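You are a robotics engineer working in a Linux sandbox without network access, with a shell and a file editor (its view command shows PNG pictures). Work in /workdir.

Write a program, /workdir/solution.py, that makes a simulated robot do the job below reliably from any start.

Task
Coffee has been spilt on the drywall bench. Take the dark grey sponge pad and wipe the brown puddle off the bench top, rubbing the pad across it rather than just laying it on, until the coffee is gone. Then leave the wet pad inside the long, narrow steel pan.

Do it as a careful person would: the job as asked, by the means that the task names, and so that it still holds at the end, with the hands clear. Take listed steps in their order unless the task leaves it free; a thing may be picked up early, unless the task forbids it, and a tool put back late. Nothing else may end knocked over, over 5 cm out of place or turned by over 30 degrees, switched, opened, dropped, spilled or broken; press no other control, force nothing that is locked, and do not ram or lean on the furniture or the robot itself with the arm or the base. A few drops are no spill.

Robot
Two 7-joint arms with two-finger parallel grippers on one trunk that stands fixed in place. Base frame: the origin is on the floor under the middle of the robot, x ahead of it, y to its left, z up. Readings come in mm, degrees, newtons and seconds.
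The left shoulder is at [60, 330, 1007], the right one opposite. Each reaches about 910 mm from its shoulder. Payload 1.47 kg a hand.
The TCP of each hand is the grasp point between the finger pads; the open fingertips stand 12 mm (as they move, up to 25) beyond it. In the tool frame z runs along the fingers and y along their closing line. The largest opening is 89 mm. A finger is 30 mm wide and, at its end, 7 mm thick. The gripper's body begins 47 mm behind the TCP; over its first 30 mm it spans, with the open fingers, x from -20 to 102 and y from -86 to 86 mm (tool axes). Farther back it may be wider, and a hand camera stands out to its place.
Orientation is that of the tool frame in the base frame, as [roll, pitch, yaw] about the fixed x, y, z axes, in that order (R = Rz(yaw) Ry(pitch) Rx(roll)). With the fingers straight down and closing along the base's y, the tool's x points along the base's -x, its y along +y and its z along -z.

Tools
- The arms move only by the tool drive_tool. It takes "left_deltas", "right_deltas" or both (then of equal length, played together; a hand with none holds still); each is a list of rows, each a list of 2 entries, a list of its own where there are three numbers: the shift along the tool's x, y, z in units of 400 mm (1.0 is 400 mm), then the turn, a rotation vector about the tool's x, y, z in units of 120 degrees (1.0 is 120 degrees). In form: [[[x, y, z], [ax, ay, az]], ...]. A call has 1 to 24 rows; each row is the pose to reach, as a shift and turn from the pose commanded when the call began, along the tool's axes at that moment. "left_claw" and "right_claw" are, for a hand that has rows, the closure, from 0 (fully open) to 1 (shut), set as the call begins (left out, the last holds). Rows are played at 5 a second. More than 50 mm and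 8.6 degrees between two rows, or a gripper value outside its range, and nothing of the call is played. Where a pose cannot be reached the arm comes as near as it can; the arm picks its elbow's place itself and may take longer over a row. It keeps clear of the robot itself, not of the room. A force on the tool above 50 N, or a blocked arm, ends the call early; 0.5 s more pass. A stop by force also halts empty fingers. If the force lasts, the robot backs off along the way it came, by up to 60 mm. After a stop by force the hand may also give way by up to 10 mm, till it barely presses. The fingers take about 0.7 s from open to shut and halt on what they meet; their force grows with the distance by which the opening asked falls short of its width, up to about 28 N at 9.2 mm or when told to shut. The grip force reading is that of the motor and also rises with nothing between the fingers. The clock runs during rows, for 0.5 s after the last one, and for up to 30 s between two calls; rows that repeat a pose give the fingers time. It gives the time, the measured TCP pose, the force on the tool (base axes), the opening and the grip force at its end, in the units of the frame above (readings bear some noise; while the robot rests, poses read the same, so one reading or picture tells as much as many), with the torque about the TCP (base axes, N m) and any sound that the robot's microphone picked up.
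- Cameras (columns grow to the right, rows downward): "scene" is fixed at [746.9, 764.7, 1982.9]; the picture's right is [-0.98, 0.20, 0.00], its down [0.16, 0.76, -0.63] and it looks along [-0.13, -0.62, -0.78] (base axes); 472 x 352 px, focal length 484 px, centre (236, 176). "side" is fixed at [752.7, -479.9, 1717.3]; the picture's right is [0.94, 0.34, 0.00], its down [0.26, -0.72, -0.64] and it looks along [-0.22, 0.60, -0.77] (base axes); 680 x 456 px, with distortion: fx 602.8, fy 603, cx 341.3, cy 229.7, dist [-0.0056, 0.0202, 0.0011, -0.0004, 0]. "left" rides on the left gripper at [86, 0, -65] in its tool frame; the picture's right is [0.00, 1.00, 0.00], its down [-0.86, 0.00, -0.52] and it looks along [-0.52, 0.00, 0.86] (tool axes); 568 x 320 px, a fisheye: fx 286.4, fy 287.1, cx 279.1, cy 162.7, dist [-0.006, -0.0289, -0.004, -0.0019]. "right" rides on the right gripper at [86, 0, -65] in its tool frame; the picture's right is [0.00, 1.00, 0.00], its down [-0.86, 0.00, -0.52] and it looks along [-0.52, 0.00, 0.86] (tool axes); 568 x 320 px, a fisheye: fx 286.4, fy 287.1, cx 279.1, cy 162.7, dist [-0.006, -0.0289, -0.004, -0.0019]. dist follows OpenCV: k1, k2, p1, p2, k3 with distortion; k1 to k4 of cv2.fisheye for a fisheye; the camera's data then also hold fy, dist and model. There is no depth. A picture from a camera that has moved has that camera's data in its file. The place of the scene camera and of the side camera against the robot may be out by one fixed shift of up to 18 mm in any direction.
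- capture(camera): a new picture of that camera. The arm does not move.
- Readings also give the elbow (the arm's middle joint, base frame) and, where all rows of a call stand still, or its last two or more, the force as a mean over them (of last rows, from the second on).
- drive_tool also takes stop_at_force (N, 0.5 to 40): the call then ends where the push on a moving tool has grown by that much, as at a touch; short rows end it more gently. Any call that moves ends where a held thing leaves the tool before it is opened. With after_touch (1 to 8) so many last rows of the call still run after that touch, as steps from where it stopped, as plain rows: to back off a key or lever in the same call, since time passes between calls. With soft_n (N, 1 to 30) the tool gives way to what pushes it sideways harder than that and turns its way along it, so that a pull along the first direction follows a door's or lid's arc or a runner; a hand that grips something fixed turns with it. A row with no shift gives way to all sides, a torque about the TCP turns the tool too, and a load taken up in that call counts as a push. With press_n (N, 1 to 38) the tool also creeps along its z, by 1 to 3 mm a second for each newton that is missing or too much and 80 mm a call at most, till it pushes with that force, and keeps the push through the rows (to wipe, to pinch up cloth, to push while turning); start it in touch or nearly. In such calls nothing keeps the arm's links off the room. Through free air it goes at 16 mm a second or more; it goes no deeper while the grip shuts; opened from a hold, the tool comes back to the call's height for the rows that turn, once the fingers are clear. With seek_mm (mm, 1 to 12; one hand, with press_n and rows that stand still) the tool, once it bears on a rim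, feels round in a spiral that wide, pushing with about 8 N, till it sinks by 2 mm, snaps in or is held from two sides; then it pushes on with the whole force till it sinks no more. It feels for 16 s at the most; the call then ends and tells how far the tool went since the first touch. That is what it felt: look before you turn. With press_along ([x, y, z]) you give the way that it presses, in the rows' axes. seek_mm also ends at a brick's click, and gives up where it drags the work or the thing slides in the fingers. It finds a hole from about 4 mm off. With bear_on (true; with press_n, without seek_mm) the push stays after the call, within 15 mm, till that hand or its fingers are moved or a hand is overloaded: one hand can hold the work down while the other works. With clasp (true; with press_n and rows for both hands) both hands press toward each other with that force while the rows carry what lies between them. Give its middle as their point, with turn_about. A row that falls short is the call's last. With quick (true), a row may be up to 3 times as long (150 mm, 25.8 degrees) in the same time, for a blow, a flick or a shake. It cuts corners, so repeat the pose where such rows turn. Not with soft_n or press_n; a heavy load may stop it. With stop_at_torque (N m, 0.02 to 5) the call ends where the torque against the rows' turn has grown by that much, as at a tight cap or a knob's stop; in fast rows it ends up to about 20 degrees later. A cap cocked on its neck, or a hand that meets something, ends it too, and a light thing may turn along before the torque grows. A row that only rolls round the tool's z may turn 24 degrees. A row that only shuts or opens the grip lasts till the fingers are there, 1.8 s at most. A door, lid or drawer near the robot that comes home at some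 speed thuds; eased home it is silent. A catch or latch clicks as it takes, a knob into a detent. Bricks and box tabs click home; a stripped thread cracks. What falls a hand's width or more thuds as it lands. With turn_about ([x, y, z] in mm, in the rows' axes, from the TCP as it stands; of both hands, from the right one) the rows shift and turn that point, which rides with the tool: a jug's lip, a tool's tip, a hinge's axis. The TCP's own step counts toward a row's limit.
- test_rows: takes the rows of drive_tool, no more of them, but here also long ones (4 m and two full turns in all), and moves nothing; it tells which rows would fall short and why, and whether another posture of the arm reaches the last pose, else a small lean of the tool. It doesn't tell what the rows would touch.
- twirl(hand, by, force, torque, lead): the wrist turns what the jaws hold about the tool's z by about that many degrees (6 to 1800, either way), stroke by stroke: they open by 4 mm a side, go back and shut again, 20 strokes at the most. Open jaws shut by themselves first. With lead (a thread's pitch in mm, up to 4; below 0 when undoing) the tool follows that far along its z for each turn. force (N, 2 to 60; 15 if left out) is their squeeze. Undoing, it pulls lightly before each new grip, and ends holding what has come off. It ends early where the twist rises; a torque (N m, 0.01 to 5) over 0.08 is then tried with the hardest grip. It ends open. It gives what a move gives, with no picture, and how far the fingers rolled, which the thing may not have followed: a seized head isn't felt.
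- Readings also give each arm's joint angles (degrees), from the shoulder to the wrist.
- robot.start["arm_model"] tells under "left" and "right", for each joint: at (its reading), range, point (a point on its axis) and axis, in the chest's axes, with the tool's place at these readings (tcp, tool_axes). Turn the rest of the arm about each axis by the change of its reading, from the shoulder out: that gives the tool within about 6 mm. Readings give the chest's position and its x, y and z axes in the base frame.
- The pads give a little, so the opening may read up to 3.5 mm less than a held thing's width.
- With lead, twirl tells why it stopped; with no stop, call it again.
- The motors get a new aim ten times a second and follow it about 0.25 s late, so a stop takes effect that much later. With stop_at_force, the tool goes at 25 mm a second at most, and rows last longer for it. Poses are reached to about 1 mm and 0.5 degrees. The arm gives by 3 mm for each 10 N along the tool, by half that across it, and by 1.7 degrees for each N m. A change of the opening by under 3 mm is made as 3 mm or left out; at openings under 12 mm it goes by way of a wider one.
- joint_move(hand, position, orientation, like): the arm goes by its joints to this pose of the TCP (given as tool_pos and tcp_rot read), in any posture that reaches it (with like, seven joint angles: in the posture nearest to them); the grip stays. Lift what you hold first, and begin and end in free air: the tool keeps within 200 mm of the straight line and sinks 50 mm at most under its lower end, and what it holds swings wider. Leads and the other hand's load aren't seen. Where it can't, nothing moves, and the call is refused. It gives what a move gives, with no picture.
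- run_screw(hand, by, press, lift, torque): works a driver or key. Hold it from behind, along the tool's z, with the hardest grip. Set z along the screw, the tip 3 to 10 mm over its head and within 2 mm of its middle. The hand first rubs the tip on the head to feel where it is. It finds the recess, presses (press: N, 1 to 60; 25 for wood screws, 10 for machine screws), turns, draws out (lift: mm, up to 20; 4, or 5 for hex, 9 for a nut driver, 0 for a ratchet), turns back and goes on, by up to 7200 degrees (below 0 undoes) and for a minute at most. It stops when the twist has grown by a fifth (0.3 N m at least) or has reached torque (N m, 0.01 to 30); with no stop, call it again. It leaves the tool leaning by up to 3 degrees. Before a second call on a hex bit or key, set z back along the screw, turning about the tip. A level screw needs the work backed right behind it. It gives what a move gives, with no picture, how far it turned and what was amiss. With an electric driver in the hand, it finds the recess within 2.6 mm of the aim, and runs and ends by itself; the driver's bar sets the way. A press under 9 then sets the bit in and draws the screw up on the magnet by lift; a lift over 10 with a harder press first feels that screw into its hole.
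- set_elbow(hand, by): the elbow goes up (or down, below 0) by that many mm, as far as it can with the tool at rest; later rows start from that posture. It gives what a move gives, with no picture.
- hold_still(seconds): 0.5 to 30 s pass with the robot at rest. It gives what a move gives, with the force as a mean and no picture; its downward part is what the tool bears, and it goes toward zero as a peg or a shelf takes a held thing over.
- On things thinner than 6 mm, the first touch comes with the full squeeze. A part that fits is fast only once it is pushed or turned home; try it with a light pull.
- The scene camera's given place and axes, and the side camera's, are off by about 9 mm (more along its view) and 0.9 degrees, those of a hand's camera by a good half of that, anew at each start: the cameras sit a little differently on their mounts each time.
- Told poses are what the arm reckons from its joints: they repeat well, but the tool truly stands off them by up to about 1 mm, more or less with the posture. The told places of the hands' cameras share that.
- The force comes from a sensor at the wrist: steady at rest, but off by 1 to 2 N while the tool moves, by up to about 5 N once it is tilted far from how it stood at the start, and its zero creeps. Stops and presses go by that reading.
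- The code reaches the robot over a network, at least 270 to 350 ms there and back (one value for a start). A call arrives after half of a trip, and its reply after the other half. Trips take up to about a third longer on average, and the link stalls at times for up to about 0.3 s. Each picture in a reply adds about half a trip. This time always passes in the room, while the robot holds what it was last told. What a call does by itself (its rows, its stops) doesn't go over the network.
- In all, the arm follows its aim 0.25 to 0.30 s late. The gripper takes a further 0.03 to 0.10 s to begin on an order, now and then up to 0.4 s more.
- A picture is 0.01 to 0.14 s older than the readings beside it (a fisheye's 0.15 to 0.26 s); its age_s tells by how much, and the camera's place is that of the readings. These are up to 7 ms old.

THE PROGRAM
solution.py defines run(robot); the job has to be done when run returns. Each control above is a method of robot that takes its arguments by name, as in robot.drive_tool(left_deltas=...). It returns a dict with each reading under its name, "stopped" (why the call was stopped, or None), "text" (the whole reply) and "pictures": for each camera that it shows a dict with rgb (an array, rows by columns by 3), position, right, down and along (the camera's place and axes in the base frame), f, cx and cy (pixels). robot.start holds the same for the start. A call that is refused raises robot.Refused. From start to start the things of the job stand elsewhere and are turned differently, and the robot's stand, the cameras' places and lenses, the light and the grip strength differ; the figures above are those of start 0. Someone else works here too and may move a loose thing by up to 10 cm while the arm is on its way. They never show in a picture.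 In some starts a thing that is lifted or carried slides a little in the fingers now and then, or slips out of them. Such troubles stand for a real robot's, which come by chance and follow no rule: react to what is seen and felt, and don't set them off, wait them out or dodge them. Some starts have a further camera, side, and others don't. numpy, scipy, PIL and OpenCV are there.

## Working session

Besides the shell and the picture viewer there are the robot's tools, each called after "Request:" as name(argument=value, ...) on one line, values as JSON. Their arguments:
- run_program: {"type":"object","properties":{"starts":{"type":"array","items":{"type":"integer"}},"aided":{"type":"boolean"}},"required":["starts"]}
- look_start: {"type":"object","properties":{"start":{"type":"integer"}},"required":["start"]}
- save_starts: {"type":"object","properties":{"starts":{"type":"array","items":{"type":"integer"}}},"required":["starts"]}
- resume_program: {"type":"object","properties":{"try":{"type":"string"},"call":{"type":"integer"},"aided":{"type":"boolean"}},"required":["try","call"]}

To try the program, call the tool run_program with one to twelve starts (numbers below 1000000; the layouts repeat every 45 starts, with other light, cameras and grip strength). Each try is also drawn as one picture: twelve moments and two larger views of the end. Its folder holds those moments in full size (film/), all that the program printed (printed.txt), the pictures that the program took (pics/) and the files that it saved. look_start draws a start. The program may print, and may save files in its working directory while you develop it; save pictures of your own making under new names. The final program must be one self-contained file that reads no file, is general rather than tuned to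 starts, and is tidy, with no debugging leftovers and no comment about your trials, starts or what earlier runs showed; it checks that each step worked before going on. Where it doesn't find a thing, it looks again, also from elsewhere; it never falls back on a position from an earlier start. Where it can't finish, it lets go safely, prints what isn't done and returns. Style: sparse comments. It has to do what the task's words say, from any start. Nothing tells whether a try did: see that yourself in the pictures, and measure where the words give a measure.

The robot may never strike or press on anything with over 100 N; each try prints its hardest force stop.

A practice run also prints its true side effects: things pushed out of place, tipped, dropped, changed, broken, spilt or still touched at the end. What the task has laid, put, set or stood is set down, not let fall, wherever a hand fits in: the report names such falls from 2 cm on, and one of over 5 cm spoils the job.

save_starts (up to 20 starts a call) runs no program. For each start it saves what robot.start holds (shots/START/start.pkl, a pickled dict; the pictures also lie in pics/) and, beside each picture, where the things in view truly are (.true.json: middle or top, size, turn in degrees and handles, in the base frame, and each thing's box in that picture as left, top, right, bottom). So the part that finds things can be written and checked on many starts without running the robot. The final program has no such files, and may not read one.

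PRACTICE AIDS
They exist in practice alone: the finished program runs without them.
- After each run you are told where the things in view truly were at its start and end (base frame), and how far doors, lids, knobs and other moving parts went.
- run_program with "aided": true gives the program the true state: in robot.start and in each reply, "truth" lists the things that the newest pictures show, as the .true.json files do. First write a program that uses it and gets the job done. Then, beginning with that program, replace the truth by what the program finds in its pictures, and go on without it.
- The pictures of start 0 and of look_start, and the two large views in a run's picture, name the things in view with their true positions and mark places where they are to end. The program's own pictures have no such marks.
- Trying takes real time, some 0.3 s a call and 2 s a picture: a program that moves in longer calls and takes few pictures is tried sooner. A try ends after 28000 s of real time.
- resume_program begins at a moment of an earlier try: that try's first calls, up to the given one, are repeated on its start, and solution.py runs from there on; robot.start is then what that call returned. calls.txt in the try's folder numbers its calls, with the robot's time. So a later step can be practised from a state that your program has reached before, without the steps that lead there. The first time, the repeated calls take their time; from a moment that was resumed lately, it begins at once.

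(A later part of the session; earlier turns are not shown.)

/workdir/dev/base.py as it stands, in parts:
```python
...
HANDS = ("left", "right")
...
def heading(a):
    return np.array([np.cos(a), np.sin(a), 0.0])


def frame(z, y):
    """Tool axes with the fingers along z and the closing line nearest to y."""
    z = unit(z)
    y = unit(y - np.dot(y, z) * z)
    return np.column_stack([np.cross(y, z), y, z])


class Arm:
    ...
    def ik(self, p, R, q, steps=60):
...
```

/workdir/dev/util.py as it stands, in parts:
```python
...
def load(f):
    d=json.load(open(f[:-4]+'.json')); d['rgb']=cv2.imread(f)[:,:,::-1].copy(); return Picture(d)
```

View /workdir/dev/m.png

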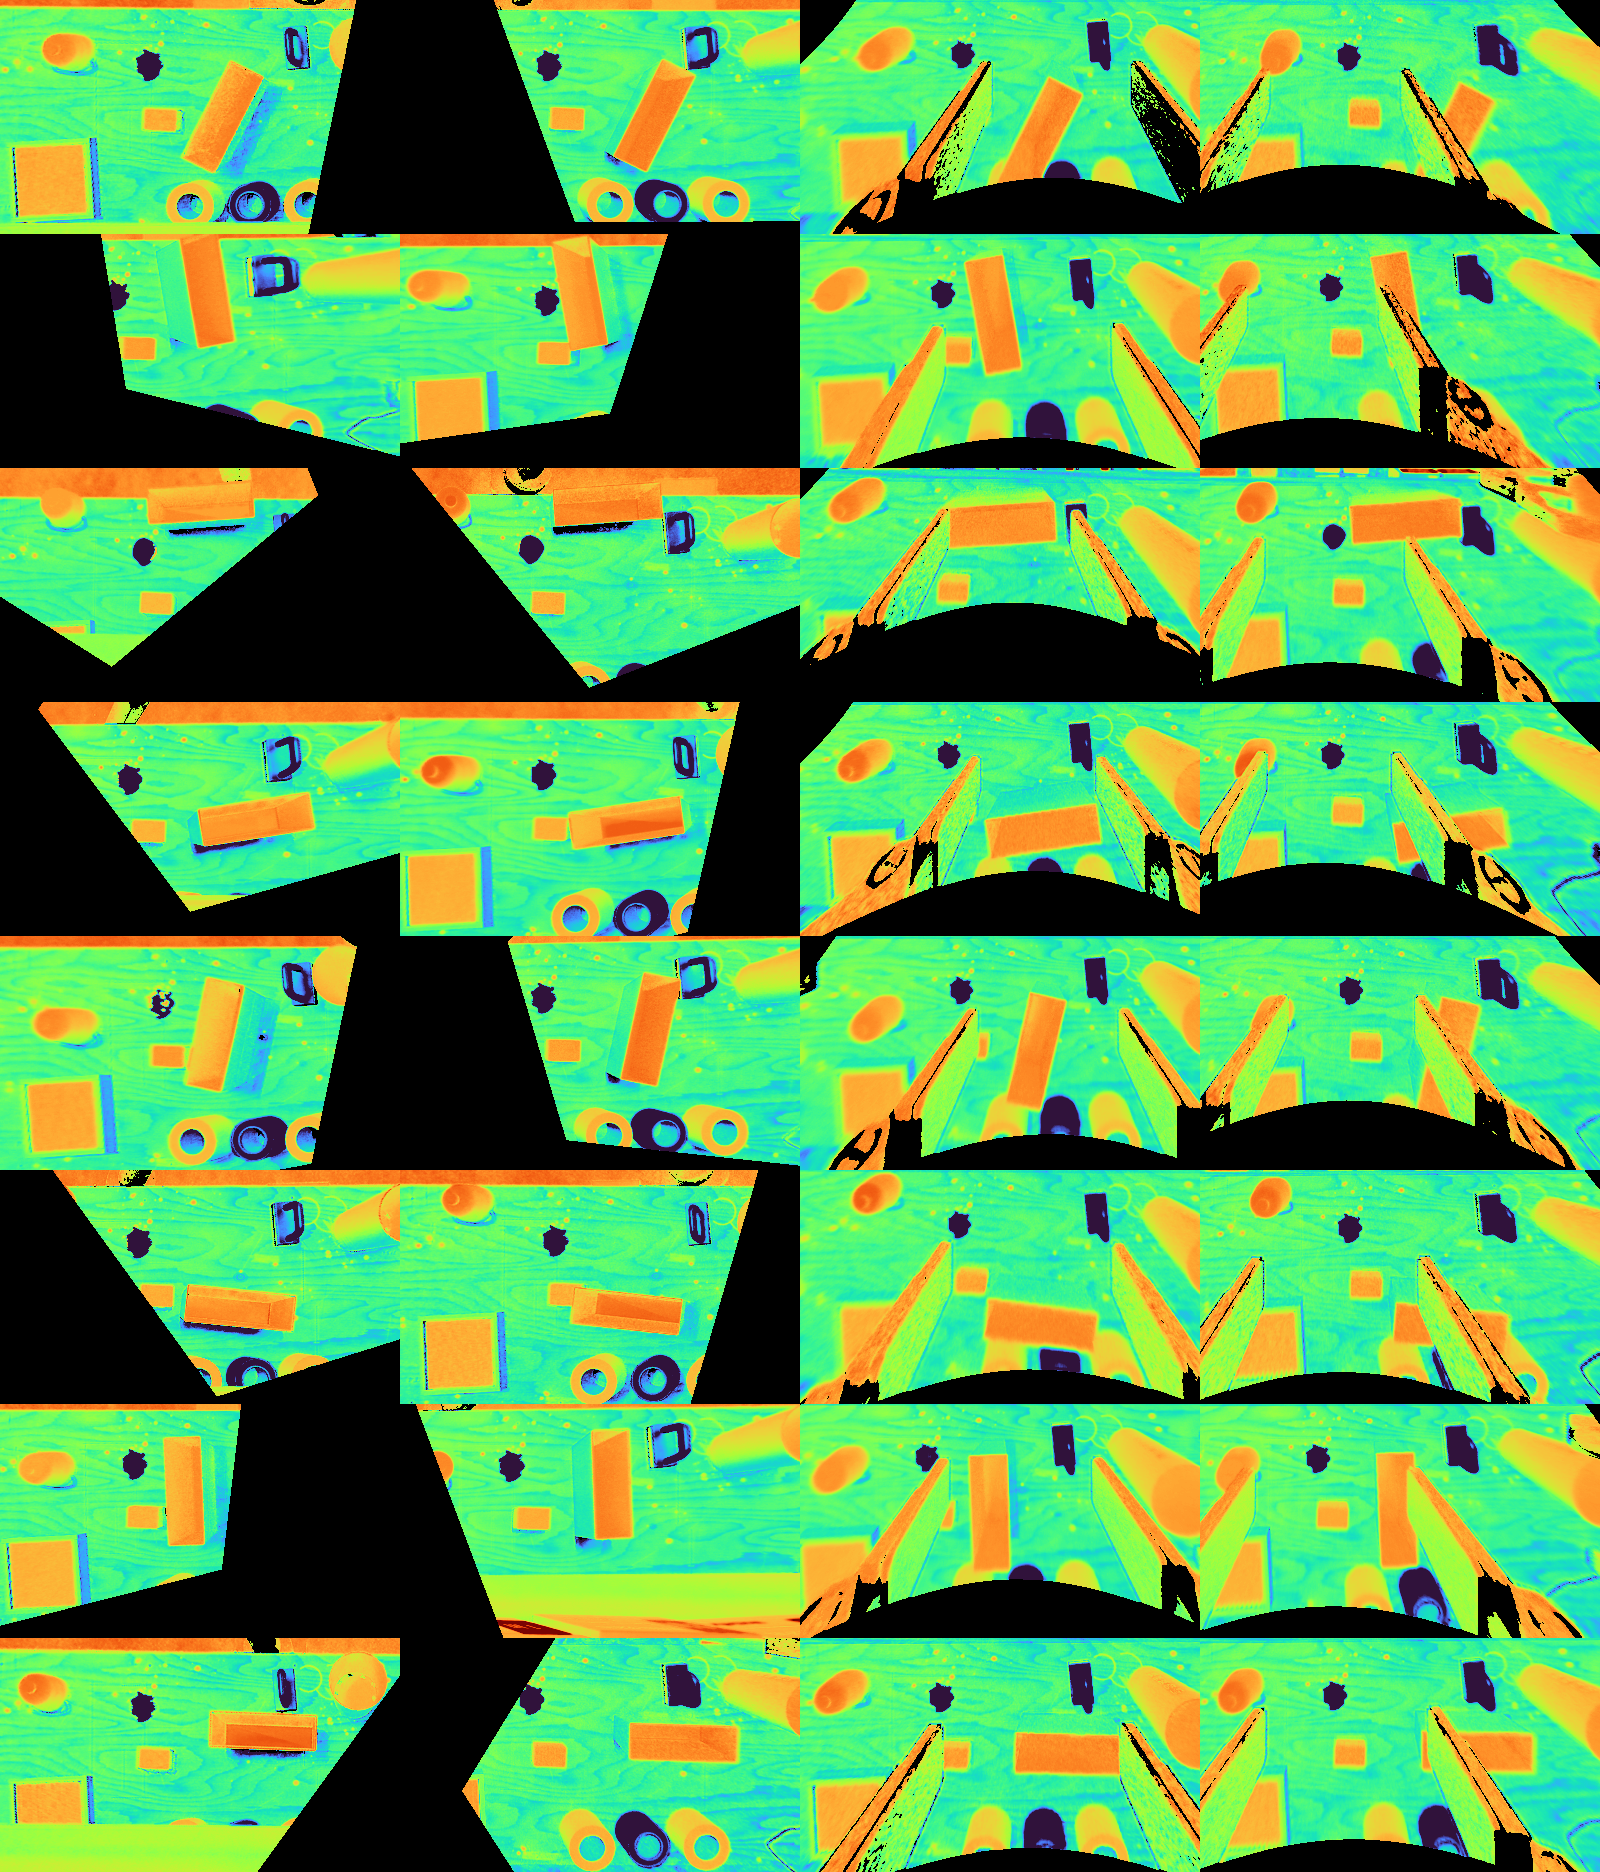

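```bash
cd /workdir; ls; ls dev runs shots; cat dev/base.py dev/cam.py dev/motion0.py
```

```text
dev
pics
runs
shots
solution.py
start0
dev:
base.py
cam.py
e1.py
e2.py
e3.py
e4.py
e5.py
e6.py
m.png
m0.png
m1.png
mont.py
motion0.py
reach.py
summ.py
top.py
util.py

runs:
003_start5
004_start5
005_start17
006_start26
007_start26
008_start1
009_start14

shots:
0
1
10
11
12
13
14
15
16
17
18
19
2
20
21
22
23
24
25
26
27
28
29
3
4
5
6
7
8
9
import numpy as np
import cv2
from scipy.spatial.transform import Rotation as Rot

HANDS = ("left", "right")
UP = np.array([0.0, 0.0, 1.0])


def unit(v):
    v = np.asarray(v, float)
    return v / np.linalg.norm(v)


def rotvec(v):
    return cv2.Rodrigues(np.asarray(v, float))[0]


def turn_of(R):
    return Rot.from_matrix(R).as_rotvec()


def heading(a):
    return np.array([np.cos(a), np.sin(a), 0.0])


def frame(z, y):
    """Tool axes with the fingers along z and the closing line nearest to y."""
    z = unit(z)
    y = unit(y - np.dot(y, z) * z)
    return np.column_stack([np.cross(y, z), y, z])


class Arm:
    def __init__(self, model, chest, axes):
        A = np.array(axes, float).T
        self.at = np.radians(model["at"])
        self.lo, self.hi = np.radians(model["range"]).T
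        self.point = np.array(model["point"]) @ A.T + chest
        axis = np.array(model["axis"]) @ A.T
        self.axis = axis / np.linalg.norm(axis, axis=1)[:, None]
        self.tcp = A @ model["tcp"] + chest
        self.axes = A @ np.array(model["tool_axes"]).T
        self.shoulder = self.point[0]

    def fk(self, q):
        R, t = np.eye(3), np.zeros(3)
        points, axes = np.empty((7, 3)), np.empty((7, 3))
        for i in range(7):
            points[i], axes[i] = R @ self.point[i] + t, R @ self.axis[i]
            R = R @ rotvec(self.axis[i] * (q[i] - self.at[i]))
            t = points[i] - R @ self.point[i]
        return R @ self.tcp + t, R @ self.axes, points, axes

    def ik(self, p, R, q, steps=60):
        q = np.array(q, float)
        for _ in range(steps):
            p0, R0, points, axes = self.fk(q)
            e = np.r_[p - p0, 250 * turn_of(R @ R0.T)]
            if np.linalg.norm(e) < 0.3:
                return q
            J = np.vstack([np.cross(axes, p0 - points).T, 250 * axes.T])
            dq = J.T @ np.linalg.solve(J @ J.T + 100 * np.eye(6), e)
            q = np.clip(q + dq * min(1, 0.3 / np.abs(dq).max()), self.lo + 0.03, self.hi - 0.03)
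        return None

    def spare(self, p, R):
        """How much farther the arm could stretch at this pose (mm)."""
        v = p - 247 * R[:, 2] - self.shoulder
        along = v @ R[:, 2]
        across = np.sqrt(max(v @ v - along ** 2, 0))
        return 648 - np.hypot(along, across - 76)

class Picture:
    def __init__(self, data):
        self.rgb = np.asarray(data["rgb"])[:, :, :3].astype(np.uint8)
        self.pos = np.array(data["position"], float)
        self.R = np.array([data["right"], data["down"], data["along"]], float)
        self.f = np.array([data["f"], data.get("fy", data["f"])], float)
        self.c = np.array([data["cx"], data["cy"]], float)
        self.fisheye = data.get("model") == "fisheye"
        self.k = np.array(data.get("dist", [0, 0, 0, 0, 0]), float)

    def project(self, P):
        q = (np.asarray(P, float) - self.pos) @ self.R.T
        k = self.k
        if self.fisheye:
            r = np.hypot(q[..., 0], q[..., 1]) + 1e-9
            t = np.minimum(np.arctan2(r, q[..., 2]), 1.25)
            u = q[..., :2] * (t * (1 + t**2 * (k[0] + t**2 * (k[1] + t**2 * (k[2] + t**2 * k[3])))) / r)[..., None]
            u[t > 1.15] = -9
        else:
            u = q[..., :2] / np.maximum(q[..., 2:], 1)
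            far = (np.abs(u) > 1).any(-1)
            x, y = u[..., 0], u[..., 1]
            s = x * x + y * y
            g = 1 + s * (k[0] + s * (k[1] + s * k[4]))
            u = np.stack([x * g + 2 * k[2] * x * y + k[3] * (s + 2 * x * x), y * g + 2 * k[3] * x * y + k[2] * (s + 2 * y * y)], -1)
            u[far] = -9
        return u * self.f + self.c

    def plan(self, xs, ys, z):
        X, Y = np.meshgrid(xs, ys, indexing="ij")
        uv = self.project(np.stack([X, Y, np.full_like(X, z, float)], -1)).astype(np.float32)
        return cv2.remap(self.rgb, uv[..., 0], uv[..., 1], cv2.INTER_LINEAR)

class Bot:
    def __init__(self, robot):
        self.robot = robot
        s = robot.start
        self.last = s
        self.truth = s.get("truth")
        if "arm_model" in s:
            self.arm = {h: Arm(s["arm_model"][h], np.array(s["chest position"]), s["chest axes"]) for h in HANDS}
        self.cmd = {h: self.pose(h) for h in HANDS}

    def pose(self, h):
        return np.array(self.last[h + "_tool_pos"]), Rot.from_euler("xyz", self.last[h + "_tcp_rot"], degrees=True).as_matrix()

    def took(self, r):
        self.last = {**self.last, **r}
        return r

    def show(self, h, tag=""):
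        r = self.last
        print(tag, "t", r["time"], h, r[h + "_tool_pos"], r[h + "_tcp_rot"], "cmd", np.round(self.cmd[h][0], 1), "F", r[h + "_wrist_force"], "w", r[h + "_width"], "g", r[h + "_grasp_force"], "stop", bool(r["stopped"]))

    def things(self):
        t = self.last.get("truth")
        if isinstance(t, dict):
            t = t.get("things", t)
        return {x["name"]: x for x in t}

    def move(self, h, *poses, step=40, turn=8, claw=None, hold=0, tag="", **kw):
        p0, R0 = self.cmd[h]
        path = []
        for p, R in poses:
            p = np.array(p, float)
            R = R0 if R is None else R
            w = turn_of(R0.T @ R)
            n = max(1, int(np.ceil(max(np.linalg.norm(p - p0) / step, np.degrees(np.linalg.norm(w)) / turn))))
            path += [(p0 + (p - p0) * k / n, R0 @ rotvec(w * k / n)) for k in range(1, n + 1)]
            p0, R0 = p, R
        path += [(p0, R0)] * hold
        while path:
            part, path = path[:24], path[24:]
            p0, R0 = self.cmd[h]
            rows = [[(R0.T @ (p - p0) / 400).tolist(), (np.degrees(turn_of(R0.T @ R)) / 120).tolist()] for p, R in part]
            args = {h + "_deltas": rows, **kw}
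            if claw is not None:
                args[h + "_claw"] = claw
            r = self.took(self.robot.drive_tool(**args))
            self.cmd[h] = part[-1]
            self.show(h, tag)
            notes = [l for l in r["text"].split("\n") if not l.startswith(("time", "left_", "right_", "chest", "left joints allow", "right joints allow"))]
            if notes:
                print("   TEXT", notes)
            if r["stopped"] or "press_n" in kw or np.linalg.norm(self.pose(h)[0] - self.cmd[h][0]) > 8:
                self.cmd[h] = self.pose(h)
                if r["stopped"]:
                    break
        return r

    def grip(self, h, w):
        return self.move(h, hold=4, claw=float(np.clip(1 - w / 88.9, 0, 1)), tag="grip %g" % w)

    def look(self, *cams):
        for c in cams:
            r = self.took(self.robot.capture(camera=c))
        if r.get("truth"):
            for n, t in self.things().items():
                if "sponge" in n or "pan" in n:
                    print("   ", {k: v for k, v in t.items() if k != "box"})
        return r

    def jump(self, h, p, R, like=None):
        args = dict(hand=h, position=[float(x) for x in p], orientation=Rot.from_matrix(R).as_euler("xyz", degrees=True).tolist())
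        if like is not None:
            args["like"] = np.degrees(like).tolist()
        r = self.took(self.robot.joint_move(**args))
        self.cmd[h] = self.pose(h)
        self.show(h, "jump")
        return r
```

```bash
cd /workdir; cat dev/e6.py dev/util.py dev/mont.py; ls runs/009*; ls shots/0 shots/0/pics; cat shots/0/pics/*scene*.true.json | head -150
```

```text
def run(robot):
    b = Bot(robot)
    h = "right"
    pan = b.things()["mud pan"]
    c = np.array(b.things()["sanding sponge"]["centre"])
    R = rotvec([0, -np.radians(28), 0]) @ frame([0, 0, -1], heading(np.radians(-92)))
    print(R, b.arm[h].spare(c + [0, 0, 35], R))
    tip = c + [5, 0, 13 + 7]
    p = tip - 23 * R[:, 2]
    b.move(h, ([520, -200, 1120], frame([0, 0, -1], heading(0))), ([680, -170, 1040], R), (p + [-20, 0, 40], R), claw=0.5)
    b.look("right")
    b.move(h, (p, R), step=10, hold=2)
    b.move(h, (p - [0, 0, 8], R), step=10, hold=2)
    b.look("right")
    b.move(h, (p - [70, 30, 8], R), step=10, hold=2)
    b.look("right")
    b.move(h, (p - [80, 30, -40], R), step=20)
    b.look("right")
    c = np.array(b.things()["sanding sponge"]["centre"])
    R = rotvec([0, -np.radians(6), 0]) @ frame([0, 0, -1], heading(np.radians(-2)))
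    S = frame([0, 0, -1], heading(np.radians(-2)))
    p = c + [-3, 0, 14] - 15 * R[:, 0]
    b.move(h, (p + [-10, 0, 50], R), claw=0)
    b.move(h, (p, R), step=20)
    b.grip(h, 50)
    off, rel = R.T @ (c - p), R.T @ S
    b.move(h, (p + [-50, 0, 60], R))
    b.look("right")
    mid = np.array([560., -20, 1080])
    S = frame([0, 1, -1], np.array([0, 1., 1]))
    R = S @ rel.T
    b.move(h, (mid - R @ off, R))
    b.look("right")
    T = frame(-S[:, 1], -S[:, 2])
    print(S, T)
    tp = mid + 32 * S[:, 0] + (34 - 25 + 24) * S[:, 1]
    b.move("left", (tp - 70 * T[:, 2], T), claw=1 - 50 / 88.9)
    b.look("left", "right", "scene", "side")
    for d in (40, 32, 24, 16):
        p0, R0 = b.cmd["left"]
        q = tp + (d - 32) * S[:, 0]
        r = robot.test_rows(left_deltas=[[(R0.T @ (x - p0) / 400).tolist(), [0, 0, 0]] for x in (q - 70 * T[:, 2], q - 40 * T[:, 2], q - 20 * T[:, 2], q)])
        print(d, r["text"][:400])
    b.move("left", (tp, T), step=15)
    b.look("left", "right", "scene", "side")
import json,glob,os,pickle
exec(open('/workdir/dev/base.py').read()); exec(open('/workdir/dev/cam.py').read())
def load(f):
    d=json.load(open(f[:-4]+'.json')); d['rgb']=cv2.imread(f)[:,:,::-1].copy(); return Picture(d)
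import sys,glob,cv2,numpy as np,os
d=sys.argv[1]; pat=sys.argv[2] if len(sys.argv)>2 else '*'
cols=int(sys.argv[3]) if len(sys.argv)>3 else 3
W=int(sys.argv[4]) if len(sys.argv)>4 else 620
fs=[]
for p in pat.split(','): fs+=glob.glob(f'{d}/{p}.png')
fs=sorted(set(fs))
ims=[]
for f in fs:
    im=cv2.imread(f); im=cv2.resize(im,(W,int(W*im.shape[0]/im.shape[1])),interpolation=cv2.INTER_CUBIC)
    cv2.putText(im,os.path.basename(f)[:-4],(5,20),0,0.6,(0,255,0),2); ims.append(im)
rows=[]
for i in range(0,len(ims),cols):
    g=ims[i:i+cols]; H=max(x.shape[0] for x in g)
    r=np.zeros((H,W*cols,3),np.uint8)
    for k,x in enumerate(g): r[:x.shape[0],k*W:(k+1)*W]=x
    rows.append(r)
cv2.imwrite('/workdir/dev/m.png',np.vstack(rows))
calls.txt
film
film.png
pics
printed.txt
solution.py
shots/0:
pics
start.pkl

shots/0/pics:
000_left.json
000_left.png
000_left.true.json
000_right.json
000_right.png
000_right.true.json
000_scene.json
000_scene.png
000_scene.true.json
000_side.json
000_side.png
000_side.true.json
{"time_s": 0.0, "things": [{"name": "sanding sponge", "centre": [766.0, -100.0, 913.0], "corners": [[736.0, -50.0, 912.0], [732.0, -147.0, 915.0], [796.0, -150.0, 915.0], [800.0, -53.0, 915.0]], "top_z": 926.0, "box": [156, 156, 183, 191]}, {"name": "mud pan", "centre": [757.0, 119.0, 939.0], "size": [310.0, 105.0, 78.0], "yaw": 153.0, "tilt": 0, "foot_top_z": [900.0, 978.0], "box": [113, 196, 247, 266]}, {"name": "rubber float", "centre": [546.0, 300.0, 937.0], "size": [130.0, 68.0, 75.0], "yaw": 5.0, "tilt": 0, "foot_top_z": [900.0, 975.0], "box": [251, 269, 312, 311]}, {"name": "dust mask", "centre": [566.0, -369.0, 932.0], "size": [122.0, 116.0, 63.0], "yaw": -90.0, "tilt": 0, "foot_top_z": [900.0, 963.0], "box": [202, 81, 240, 117]}]}
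```

```bash
cd /workdir; python3 dev/mont.py start0/pics '000_*' 2 800; python3 - <<'E'
import json,glob
for s in range(30):
    T={}
    for f in glob.glob(f'shots/{s}/pics/*.true.json'):
        for t in json.load(open(f))['things']: T[t['name']]=t
    p=T.get('mud pan'); sp=T.get('sanding sponge')
    print(s, 'sp',sp['centre'][:2] if sp else None,'pan',p['centre'][:2] if p else None,p['yaw'] if p else None, {k[:6]:(int(v['centre'][0]),int(v['centre'][1])) for k,v in T.items() if k not in('mud pan','sanding sponge') and 'centre' in v})
E
```

```text
0 sp [766.0, -100.0] pan [757.0, 119.0] 153.0 {'rubber': (546, 300), 'dust m': (566, -369)}
1 sp [766.0, -150.0] pan [754.0, 181.0] -71.0 {'rubber': (546, 250)}
2 sp [816.0, -100.0] pan [781.0, 184.0] 103.0 {'rubber': (596, 300), 'dust m': (562, -400)}
3 sp [766.0, -150.0] pan [593.0, -17.0] -170.0 {}
4 sp [816.0, -200.0] pan [831.0, 110.0] 119.0 {'rubber': (596, 200)}
5 sp [766.0, -200.0] pan [760.0, 90.0] 91.0 {'rubber': (546, 200), 'dust m': (523, -500)}
6 sp [766.0, -100.0] pan [754.0, 126.0] -101.0 {}
7 sp [766.0, -150.0] pan [586.0, 20.0] 24.0 {'rubber': (546, 250)}
8 sp [816.0, -150.0] pan [531.0, 0.0] -86.0 {'rubber': (596, 250), 'dust m': (521, -450)}
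9 sp [766.0, -150.0] pan [690.0, 68.0] -165.0 {'rubber': (546, 250)}
10 sp [766.0, -150.0] pan [729.0, 270.0] 86.0 {'rubber': (546, 250), 'joint ': (566, 470)}
11 sp [766.0, -150.0] pan [736.0, 181.0] -98.0 {'rubber': (546, 250)}
12 sp [766.0, -150.0] pan [743.0, 121.0] -81.0 {'rubber': (546, 250)}
13 sp [766.0, -150.0] pan [770.0, 242.0] 111.0 {'rubber': (546, 250)}
14 sp [816.0, -100.0] pan [850.0, 209.0] -85.0 {'rubber': (596, 300)}
15 sp [766.0, -100.0] pan [830.0, 147.0] -98.0 {'dust m': (566, -350)}
16 sp [766.0, -100.0] pan [709.0, 109.0] -13.0 {'rubber': (546, 300)}
17 sp [766.0, -200.0] pan [631.0, 2.0] -14.0 {'rubber': (546, 200)}
18 sp [766.0, -100.0] pan [808.0, 118.0] -96.0 {'dust m': (488, -400)}
19 sp [766.0, -100.0] pan [718.0, 194.0] 100.0 {'dust m': (566, -342)}
20 sp [766.0, -200.0] pan [677.0, 17.0] 11.0 {'rubber': (546, 200), 'dust m': (477, -500)}
21 sp [766.0, -150.0] pan [734.0, -2.0] -164.0 {'rubber': (546, 250)}
22 sp [766.0, -200.0] pan [678.0, -24.0] 2.0 {'rubber': (546, 200)}
23 sp [766.0, -200.0] pan [733.0, 106.0] 105.0 {'rubber': (546, 200)}
24 sp [816.0, -150.0] pan [660.0, 38.0] 143.0 {'rubber': (596, 250)}
25 sp [766.0, -150.0] pan [689.0, 201.0] 88.0 {}
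26 sp [766.0, -150.0] pan [616.0, 17.0] 167.0 {'rubber': (546, 250), 'dust m': (525, -450)}
27 sp [766.0, -150.0] pan [751.0, 106.0] 71.0 {'rubber': (546, 250)}
28 sp [816.0, -200.0] pan [813.0, 6.0] -174.0 {'rubber': (596, 200)}
29 sp [816.0, -150.0] pan [856.0, 276.0] -115.0 {'rubber': (596, 250), 'dust m': (616, -385)}
```

View /workdir/dev/m.png

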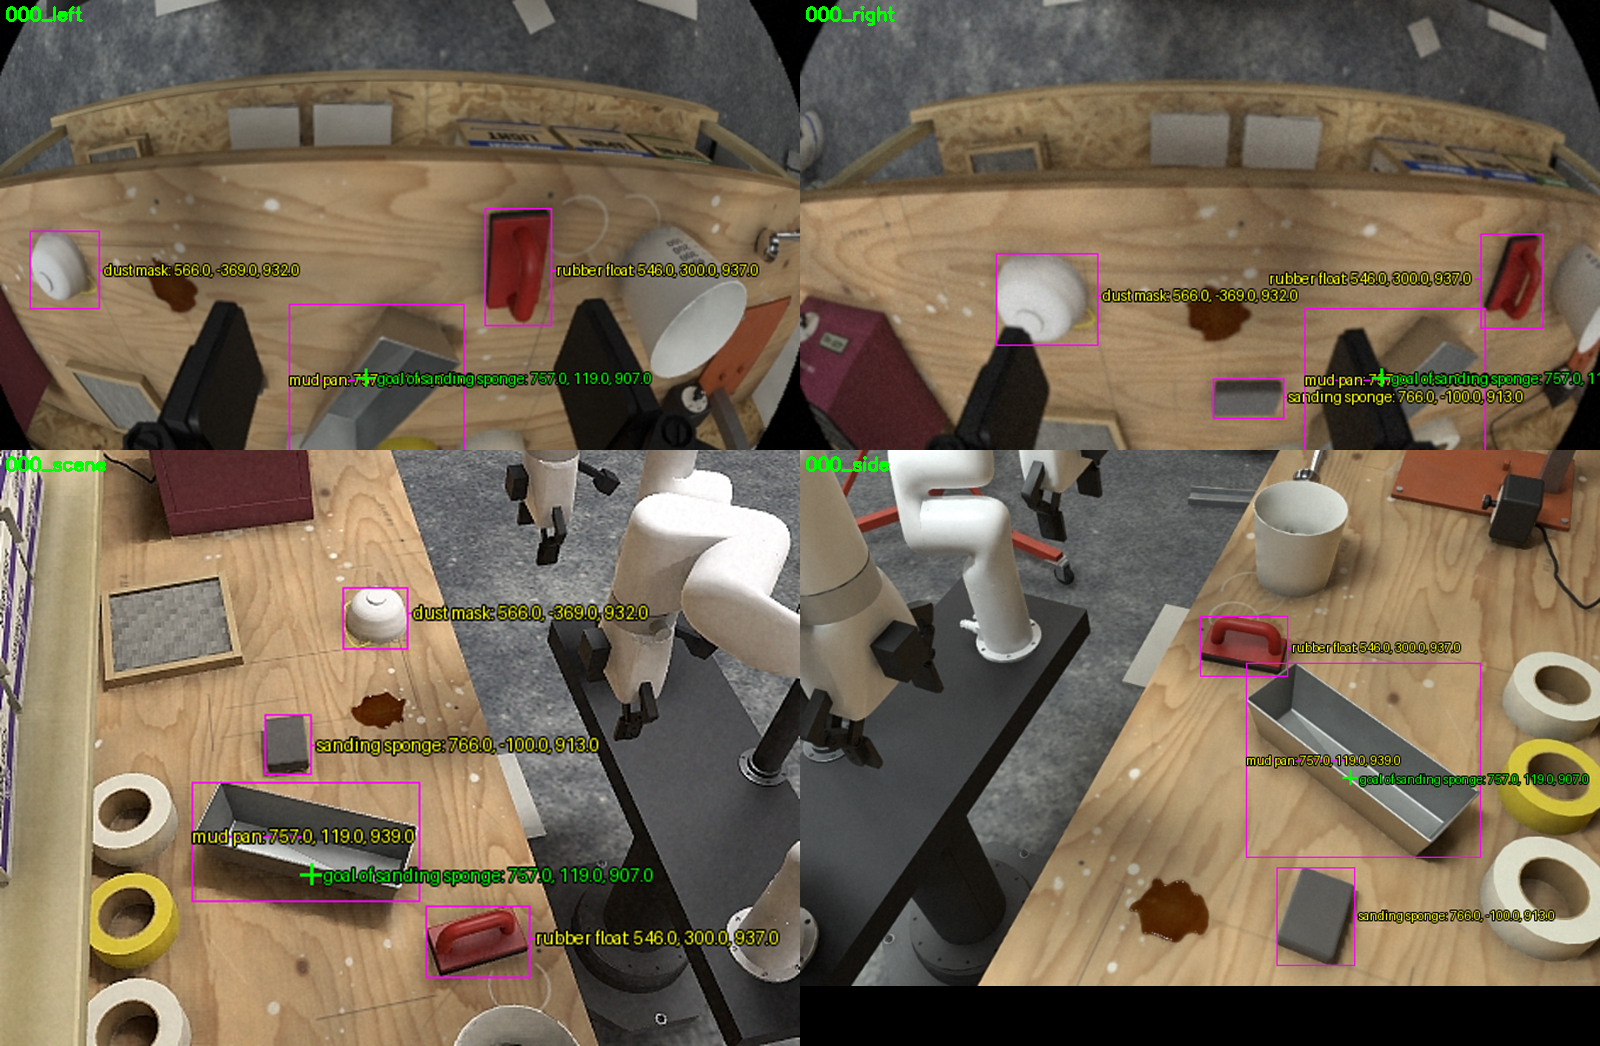

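```bash
cd /workdir; cat > /tmp/j7.py <<'E'
exec(open('dev/util.py').read())
s=pickle.load(open('shots/0/start.pkl','rb'))
np.set_printoptions(precision=0,suppress=True,linewidth=200)
for h in HANDS:
    a=Arm(s['arm_model'][h],np.array(s['chest position']),s['chest axes'])
    print(h,np.degrees(a.lo),np.degrees(a.hi))
    sg=1 if h=='left' else -1
    for p in ([600,sg*150,930],[730,sg*200,930],[600,-sg*30,970],[560,sg*330,1000],[560,sg*100,1150]):
        q=a.at.copy(); p=np.array(p,float)
        for k in range(1,11):
            q=a.ik(a.tcp+(p-a.tcp)*k/10,frame([0,0,-1],heading(np.radians(90))),q)
            if q is None: break
        if q is None: print(p,'no'); continue
        out=[]
        for d in (1,-1):
            qq=q.copy()
            for az in range(0,361,10):
                x=heading(np.radians(180+d*az)); R=frame([0,0,-1],np.cross([0,0,-1],x))
                qq=a.ik(p,R,qq)
                if qq is None or abs(qq[6])>np.radians(170): break
                if az%90==0: out.append((180+d*az,int(np.degrees(qq[6]))))
            out.append(('lim',180+d*az))
        print(p,np.degrees(q),out)
E
python3 /tmp/j7.py; cat runs/009_start14/printed.txt | cut -c1-260 | tail -50; grep -h "joint" runs/009_start14/calls.txt | head -3; head -5 runs/009_start14/calls.txt | cut -c1-300
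```

```text
left [-175. -116. -175.   -3. -175.  -95. -175.] [175. 118. 175. 181. 175. 178. 175.]
[600. 150. 930.] [  52.   26.  -40.   96.   18.   65. -173.] [('lim', 180), ('lim', 180)]
[730. 200. 930.] no
[600. -30. 970.] [  53.   42.  -34.   62.   22.   82. -157.] [(180, -156), (270, -71), (360, 14), (450, 101), ('lim', 520), (180, -156), ('lim', 160)]
[ 560.  330. 1000.] no
[ 560.  100. 1150.] [  53.   24.  -44.   60.   17.  101. -165.] [(180, -164), (270, -78), (360, 6), (450, 91), ('lim', 540), (180, -164), ('lim', 170)]
right [-175. -116. -175.   -3. -175.  -95. -175.] [175. 118. 175. 181. 175. 178. 175.]
[ 600. -150.  930.] [  52.   26.  -40.   96.   18.   65. -173.] [('lim', 180), ('lim', 180)]
[ 730. -200.  930.] no
[600.  30. 970.] [  53.   42.  -33.   62.   22.   82. -157.] [(180, -156), ('lim', 200), (180, -156), (90, -71), (0, 14), (-90, 101), ('lim', -160)]
[ 560. -330. 1000.] no
[ 560. -100. 1150.] [  53.   24.  -43.   60.   17.  101. -164.] [(180, -164), ('lim', 190), (180, -164), (90, -78), (0, 6), (-90, 91), ('lim', -180)]
[[ 0.88240973 -0.03081443  0.46947156]
 [-0.0348995  -0.99939083  0.        ]
 [ 0.46918557 -0.01638432 -0.88294759]] 23.120559189555024
 t 5.7 right [679.7, -170.6, 1039.7] [-179.0, -28.0, -2.2] cmd [ 680. -170. 1040.] F [-0.3, -0.1, -0.1] w 44.4 g 0.2 stop False
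 t 8.2 right [789.8, -100.4, 994.1] [-178.9, -28.0, -2.3] cmd [ 790.2 -100.   993.3] F [-0.1, -0.2, -0.4] w 44.4 g 0.1 stop False
    {'name': 'sanding sponge', 'centre': [816.0, -100.0, 913.0], 'corners': [[786.0, -50.0, 912.0], [782.0, -147.0, 915.0], [846.0, -150.0, 915.0], [850.0, -53.0, 915.0]], 'top_z': 926.0}
    {'name': 'mud pan', 'centre': [850.0, 209.0, 939.0], 'size': [310.0, 105.0, 78.0], 'yaw': -85.0, 'tilt': 0, 'foot_top_z': [900.0, 978.0]}
 t 11.8 right [809.5, -100.2, 953.2] [-178.9, -28.0, -2.3] cmd [ 810.2 -100.   953.3] F [-0.1, 0.0, 0.1] w 44.4 g 0.1 stop False
 t 13.3 right [810.6, -99.9, 947.6] [-178.9, -28.2, -2.3] cmd [ 810.2 -100.   945.3] F [-0.5, 0.1, 3.4] w 44.4 g 0.7 stop False
    {'name': 'sanding sponge', 'centre': [817.0, -100.0, 913.0], 'corners': [[786.0, -51.0, 912.0], [783.0, -148.0, 915.0], [847.0, -150.0, 915.0], [851.0, -53.0, 915.0]], 'top_z': 926.0}
    {'name': 'mud pan', 'centre': [850.0, 209.0, 939.0], 'size': [310.0, 105.0, 78.0], 'yaw': -85.0, 'tilt': 0, 'foot_top_z': [900.0, 978.0]}
 t 16.6 right [739.5, -128.7, 947.9] [-178.7, -28.4, -2.1] cmd [ 740.2 -130.   945.3] F [-1.4, 1.9, 3.9] w 44.4 g 0.1 stop False
    {'name': 'sanding sponge', 'centre': [773.0, -120.0, 931.0], 'corners': [[787.0, -70.0, 914.0], [765.0, -68.0, 906.0], [766.0, -174.0, 953.0], [787.0, -172.0, 954.0]], 'top_z': 968.0}
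    {'name': 'mud pan', 'centre': [850.0, 209.0, 939.0], 'size': [310.0, 105.0, 78.0], 'yaw': -85.0, 'tilt': 0, 'foot_top_z': [900.0, 978.0]}
 t 18.6 right [729.4, -130.1, 992.5] [-178.9, -28.0, -2.2] cmd [ 730.2 -130.   993.3] F [0.0, 0.2, 0.0] w 44.4 g 0.0 stop False
    {'name': 'sanding sponge', 'centre': [795.0, -95.0, 913.0], 'corners': [[808.0, -39.0, 915.0], [748.0, -62.0, 912.0], [783.0, -152.0, 915.0], [843.0, -129.0, 915.0]], 'top_z': 926.0}
    {'name': 'mud pan', 'centre': [850.0, 209.0, 939.0], 'size': [310.0, 105.0, 78.0], 'yaw': -85.0, 'tilt': 0, 'foot_top_z': [900.0, 978.0]}
 t 22.1 right [768.4, -115.2, 980.5] [171.3, -7.5, 66.8] cmd [ 781.5 -110.   976.9] F [-0.2, -0.1, 0.1] w 88.9 g 0.0 stop False
   TEXT ['right hand out of reach, approached as far as the arm can: row 10 (row 10: the arm is stretched; short by 5.0 mm and 7.0 degrees)']
 t 23.3 right [768.6, -115.6, 977.8] [171.2, -7.0, 67.8] cmd [ 791.5 -110.   926.9] F [0.1, 0.1, -0.5] w 88.9 g 0.0 stop False
   TEXT ['right hand out of reach, approached as far as the arm can: row 1 (row 1: the arm is stretched; short by 17.0 mm and 7.0 degrees)']
grip 50 t 25.1 right [768.6, -115.7, 977.7] [171.2, -7.0, 67.8] cmd [ 768.6 -115.6  977.8] F [0.0, 0.0, -0.4] w 49.7 g 0.1 stop False
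 t 26.6 right [748.1, -112.0, 983.6] [172.6, -2.6, 81.2] cmd [ 741.5 -110.   986.9] F [0.1, 0.6, -0.1] w 49.7 g 0.0 stop False
   TEXT ['right hand out of reach, approached as far as the arm can: row 3 (row 3: the arm is stretched; short by 8.0 mm and 7.0 degrees)']
    {'name': 'sanding sponge', 'centre': [795.0, -95.0, 913.0], 'corners': [[808.0, -39.0, 915.0], [748.0, -62.0, 912.0], [783.0, -152.0, 915.0], [843.0, -129.0, 915.0]], 'top_z': 926.0}
    {'name': 'mud pan', 'centre': [850.0, 209.0, 939.0], 'size': [310.0, 105.0, 78.0], 'yaw': -85.0, 'tilt': 0, 'foot_top_z': [900.0, 978.0]}
 t 30.9 right [589.1, -19.4, 1083.4] [126.9, 1.5, 173.4] cmd [ 575.1  -32.  1087.7] F [-0.4, 0.2, -0.3] w 49.7 g 0.1 stop False
    {'name': 'sanding sponge', 'centre': [795.0, -95.0, 913.0], 'corners': [[808.0, -39.0, 915.0], [748.0, -62.0, 912.0], [783.0, -152.0, 915.0], [843.0, -129.0, 915.0]], 'top_z': 926.0}
    {'name': 'mud pan', 'centre': [850.0, 209.0, 939.0], 'size': [310.0, 105.0, 78.0], 'yaw': -85.0, 'tilt': 0, 'foot_top_z': [900.0, 978.0]}
[[-1.          0.          0.        ]
 [ 0.          0.70710678  0.70710678]
 [ 0.          0.70710678 -0.70710678]] [[ 1.          0.         -0.        ]
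 [ 0.         -0.70710678 -0.70710678]
 [-0.          0.70710678 -0.70710678]]
 t 36.9 left [527.7, 52.1, 1152.4] [135.0, 0.3, 0.0] cmd [ 528.    52.8 1152.8] F [-0.5, 0.8, -1.5] w 50.0 g 0.0 stop False
    {'name': 'sanding sponge', 'centre': [795.0, -95.0, 913.0], 'corners': [[808.0, -39.0, 915.0], [748.0, -62.0, 912.0], [783.0, -152.0, 915.0], [843.0, -129.0, 915.0]], 'top_z': 926.0}
    {'name': 'mud pan', 'centre': [850.0, 209.0, 939.0], 'size': [310.0, 105.0, 78.0], 'yaw': -85.0, 'tilt': 0, 'foot_top_z': [900.0, 978.0]}
40 every row is in reach
32 every row is in reach
24 every row is in reach
16 every row is in reach
 t 42.2 left [527.5, 3.5, 1103.8] [135.0, 0.2, -0.1] cmd [ 528.     3.3 1103.3] F [-0.2, 0.8, -1.2] w 50.0 g 0.1 stop False
    {'name': 'sanding sponge', 'centre': [795.0, -95.0, 913.0], 'corners': [[808.0, -39.0, 915.0], [748.0, -62.0, 912.0], [783.0, -152.0, 915.0], [843.0, -129.0, 915.0]], 'top_z': 926.0}
    {'name': 'mud pan', 'centre': [850.0, 209.0, 939.0], 'size': [310.0, 105.0, 78.0], 'yaw': -85.0, 'tilt': 0, 'foot_top_z': [900.0, 978.0]}
1 5.7 s drive_tool
2 8.2 s drive_tool
3 8.6 s capture
4 11.8 s drive_tool
5 13.3 s drive_tool
```

```bash
cd /workdir; ls runs/009_start14/pics runs/008_start1/pics runs/006_start26/pics | grep png; python3 - <<'E'
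import pickle
s=pickle.load(open('/workdir/shots/0/start.pkl','rb'))
print(s['text'])
print([k for k in s])
E
```

```text
000_left.png
000_right.png
000_scene.png
000_side.png
002_right.png
005_right.png
009_right.png
013_right.png
017_right.png
021_right.png
025_right.png
028_right.png
000_left.png
000_right.png
000_scene.png
000_side.png
009_right.png
013_right.png
016_right.png
018_right.png
023_right.png
027_right.png
029_right.png
032_right.png
037_right.png
041_right.png
043_right.png
046_right.png
051_right.png
000_left.png
000_right.png
000_scene.png
000_side.png
004_right.png
008_right.png
010_right.png
013_right.png
019_right.png
022_right.png
025_left.png
026_right.png
027_scene.png
028_side.png
034_left.png
035_right.png
036_scene.png
037_side.png
time: 0.0
left_tool_pos: [357.7, 159.3, 1217.3]
left_tcp_rot: [-180.0, 0.0, 180.0]
left_wrist_force: [0.0, 0.0, 0.0]
left_torque: [0.0, 0.0, 0.0]
left_width: 88.9
left_grasp_force: 0.1
left_joint angles: [69.5, -22.1, -27.3, 93.6, -10.3, 106.0, -138.9]
left_elbow: [59.2, 400.9, 1295.9]
right_tool_pos: [345.4, -183.7, 1204.3]
right_tcp_rot: [-180.0, 0.0, -179.9]
right_wrist_force: [0.0, 0.0, 0.0]
right_torque: [0.0, 0.0, 0.0]
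right_width: 88.9
right_grasp_force: 0.0
right_joint angles: [65.9, -27.6, -24.7, 100.0, -11.5, 105.1, -139.4]
right_elbow: [42.0, -424.0, 1288.9]
chest position: [-0.0, -0.0, 1007.1]
chest axes: [[1.0, 0.0, 0.0], [0.0, 1.0, 0.0], [0.0, 0.0, 1.0]]
['stopped', 'text', 'time', 'left_tool_pos', 'left_tcp_rot', 'left_wrist_force', 'left_torque', 'left_width', 'left_grasp_force', 'left_joint angles', 'left_elbow', 'right_tool_pos', 'right_tcp_rot', 'right_wrist_force', 'right_torque', 'right_width', 'right_grasp_force', 'right_joint angles', 'right_elbow', 'chest position', 'chest axes', 'pictures', 'arm_model']
```

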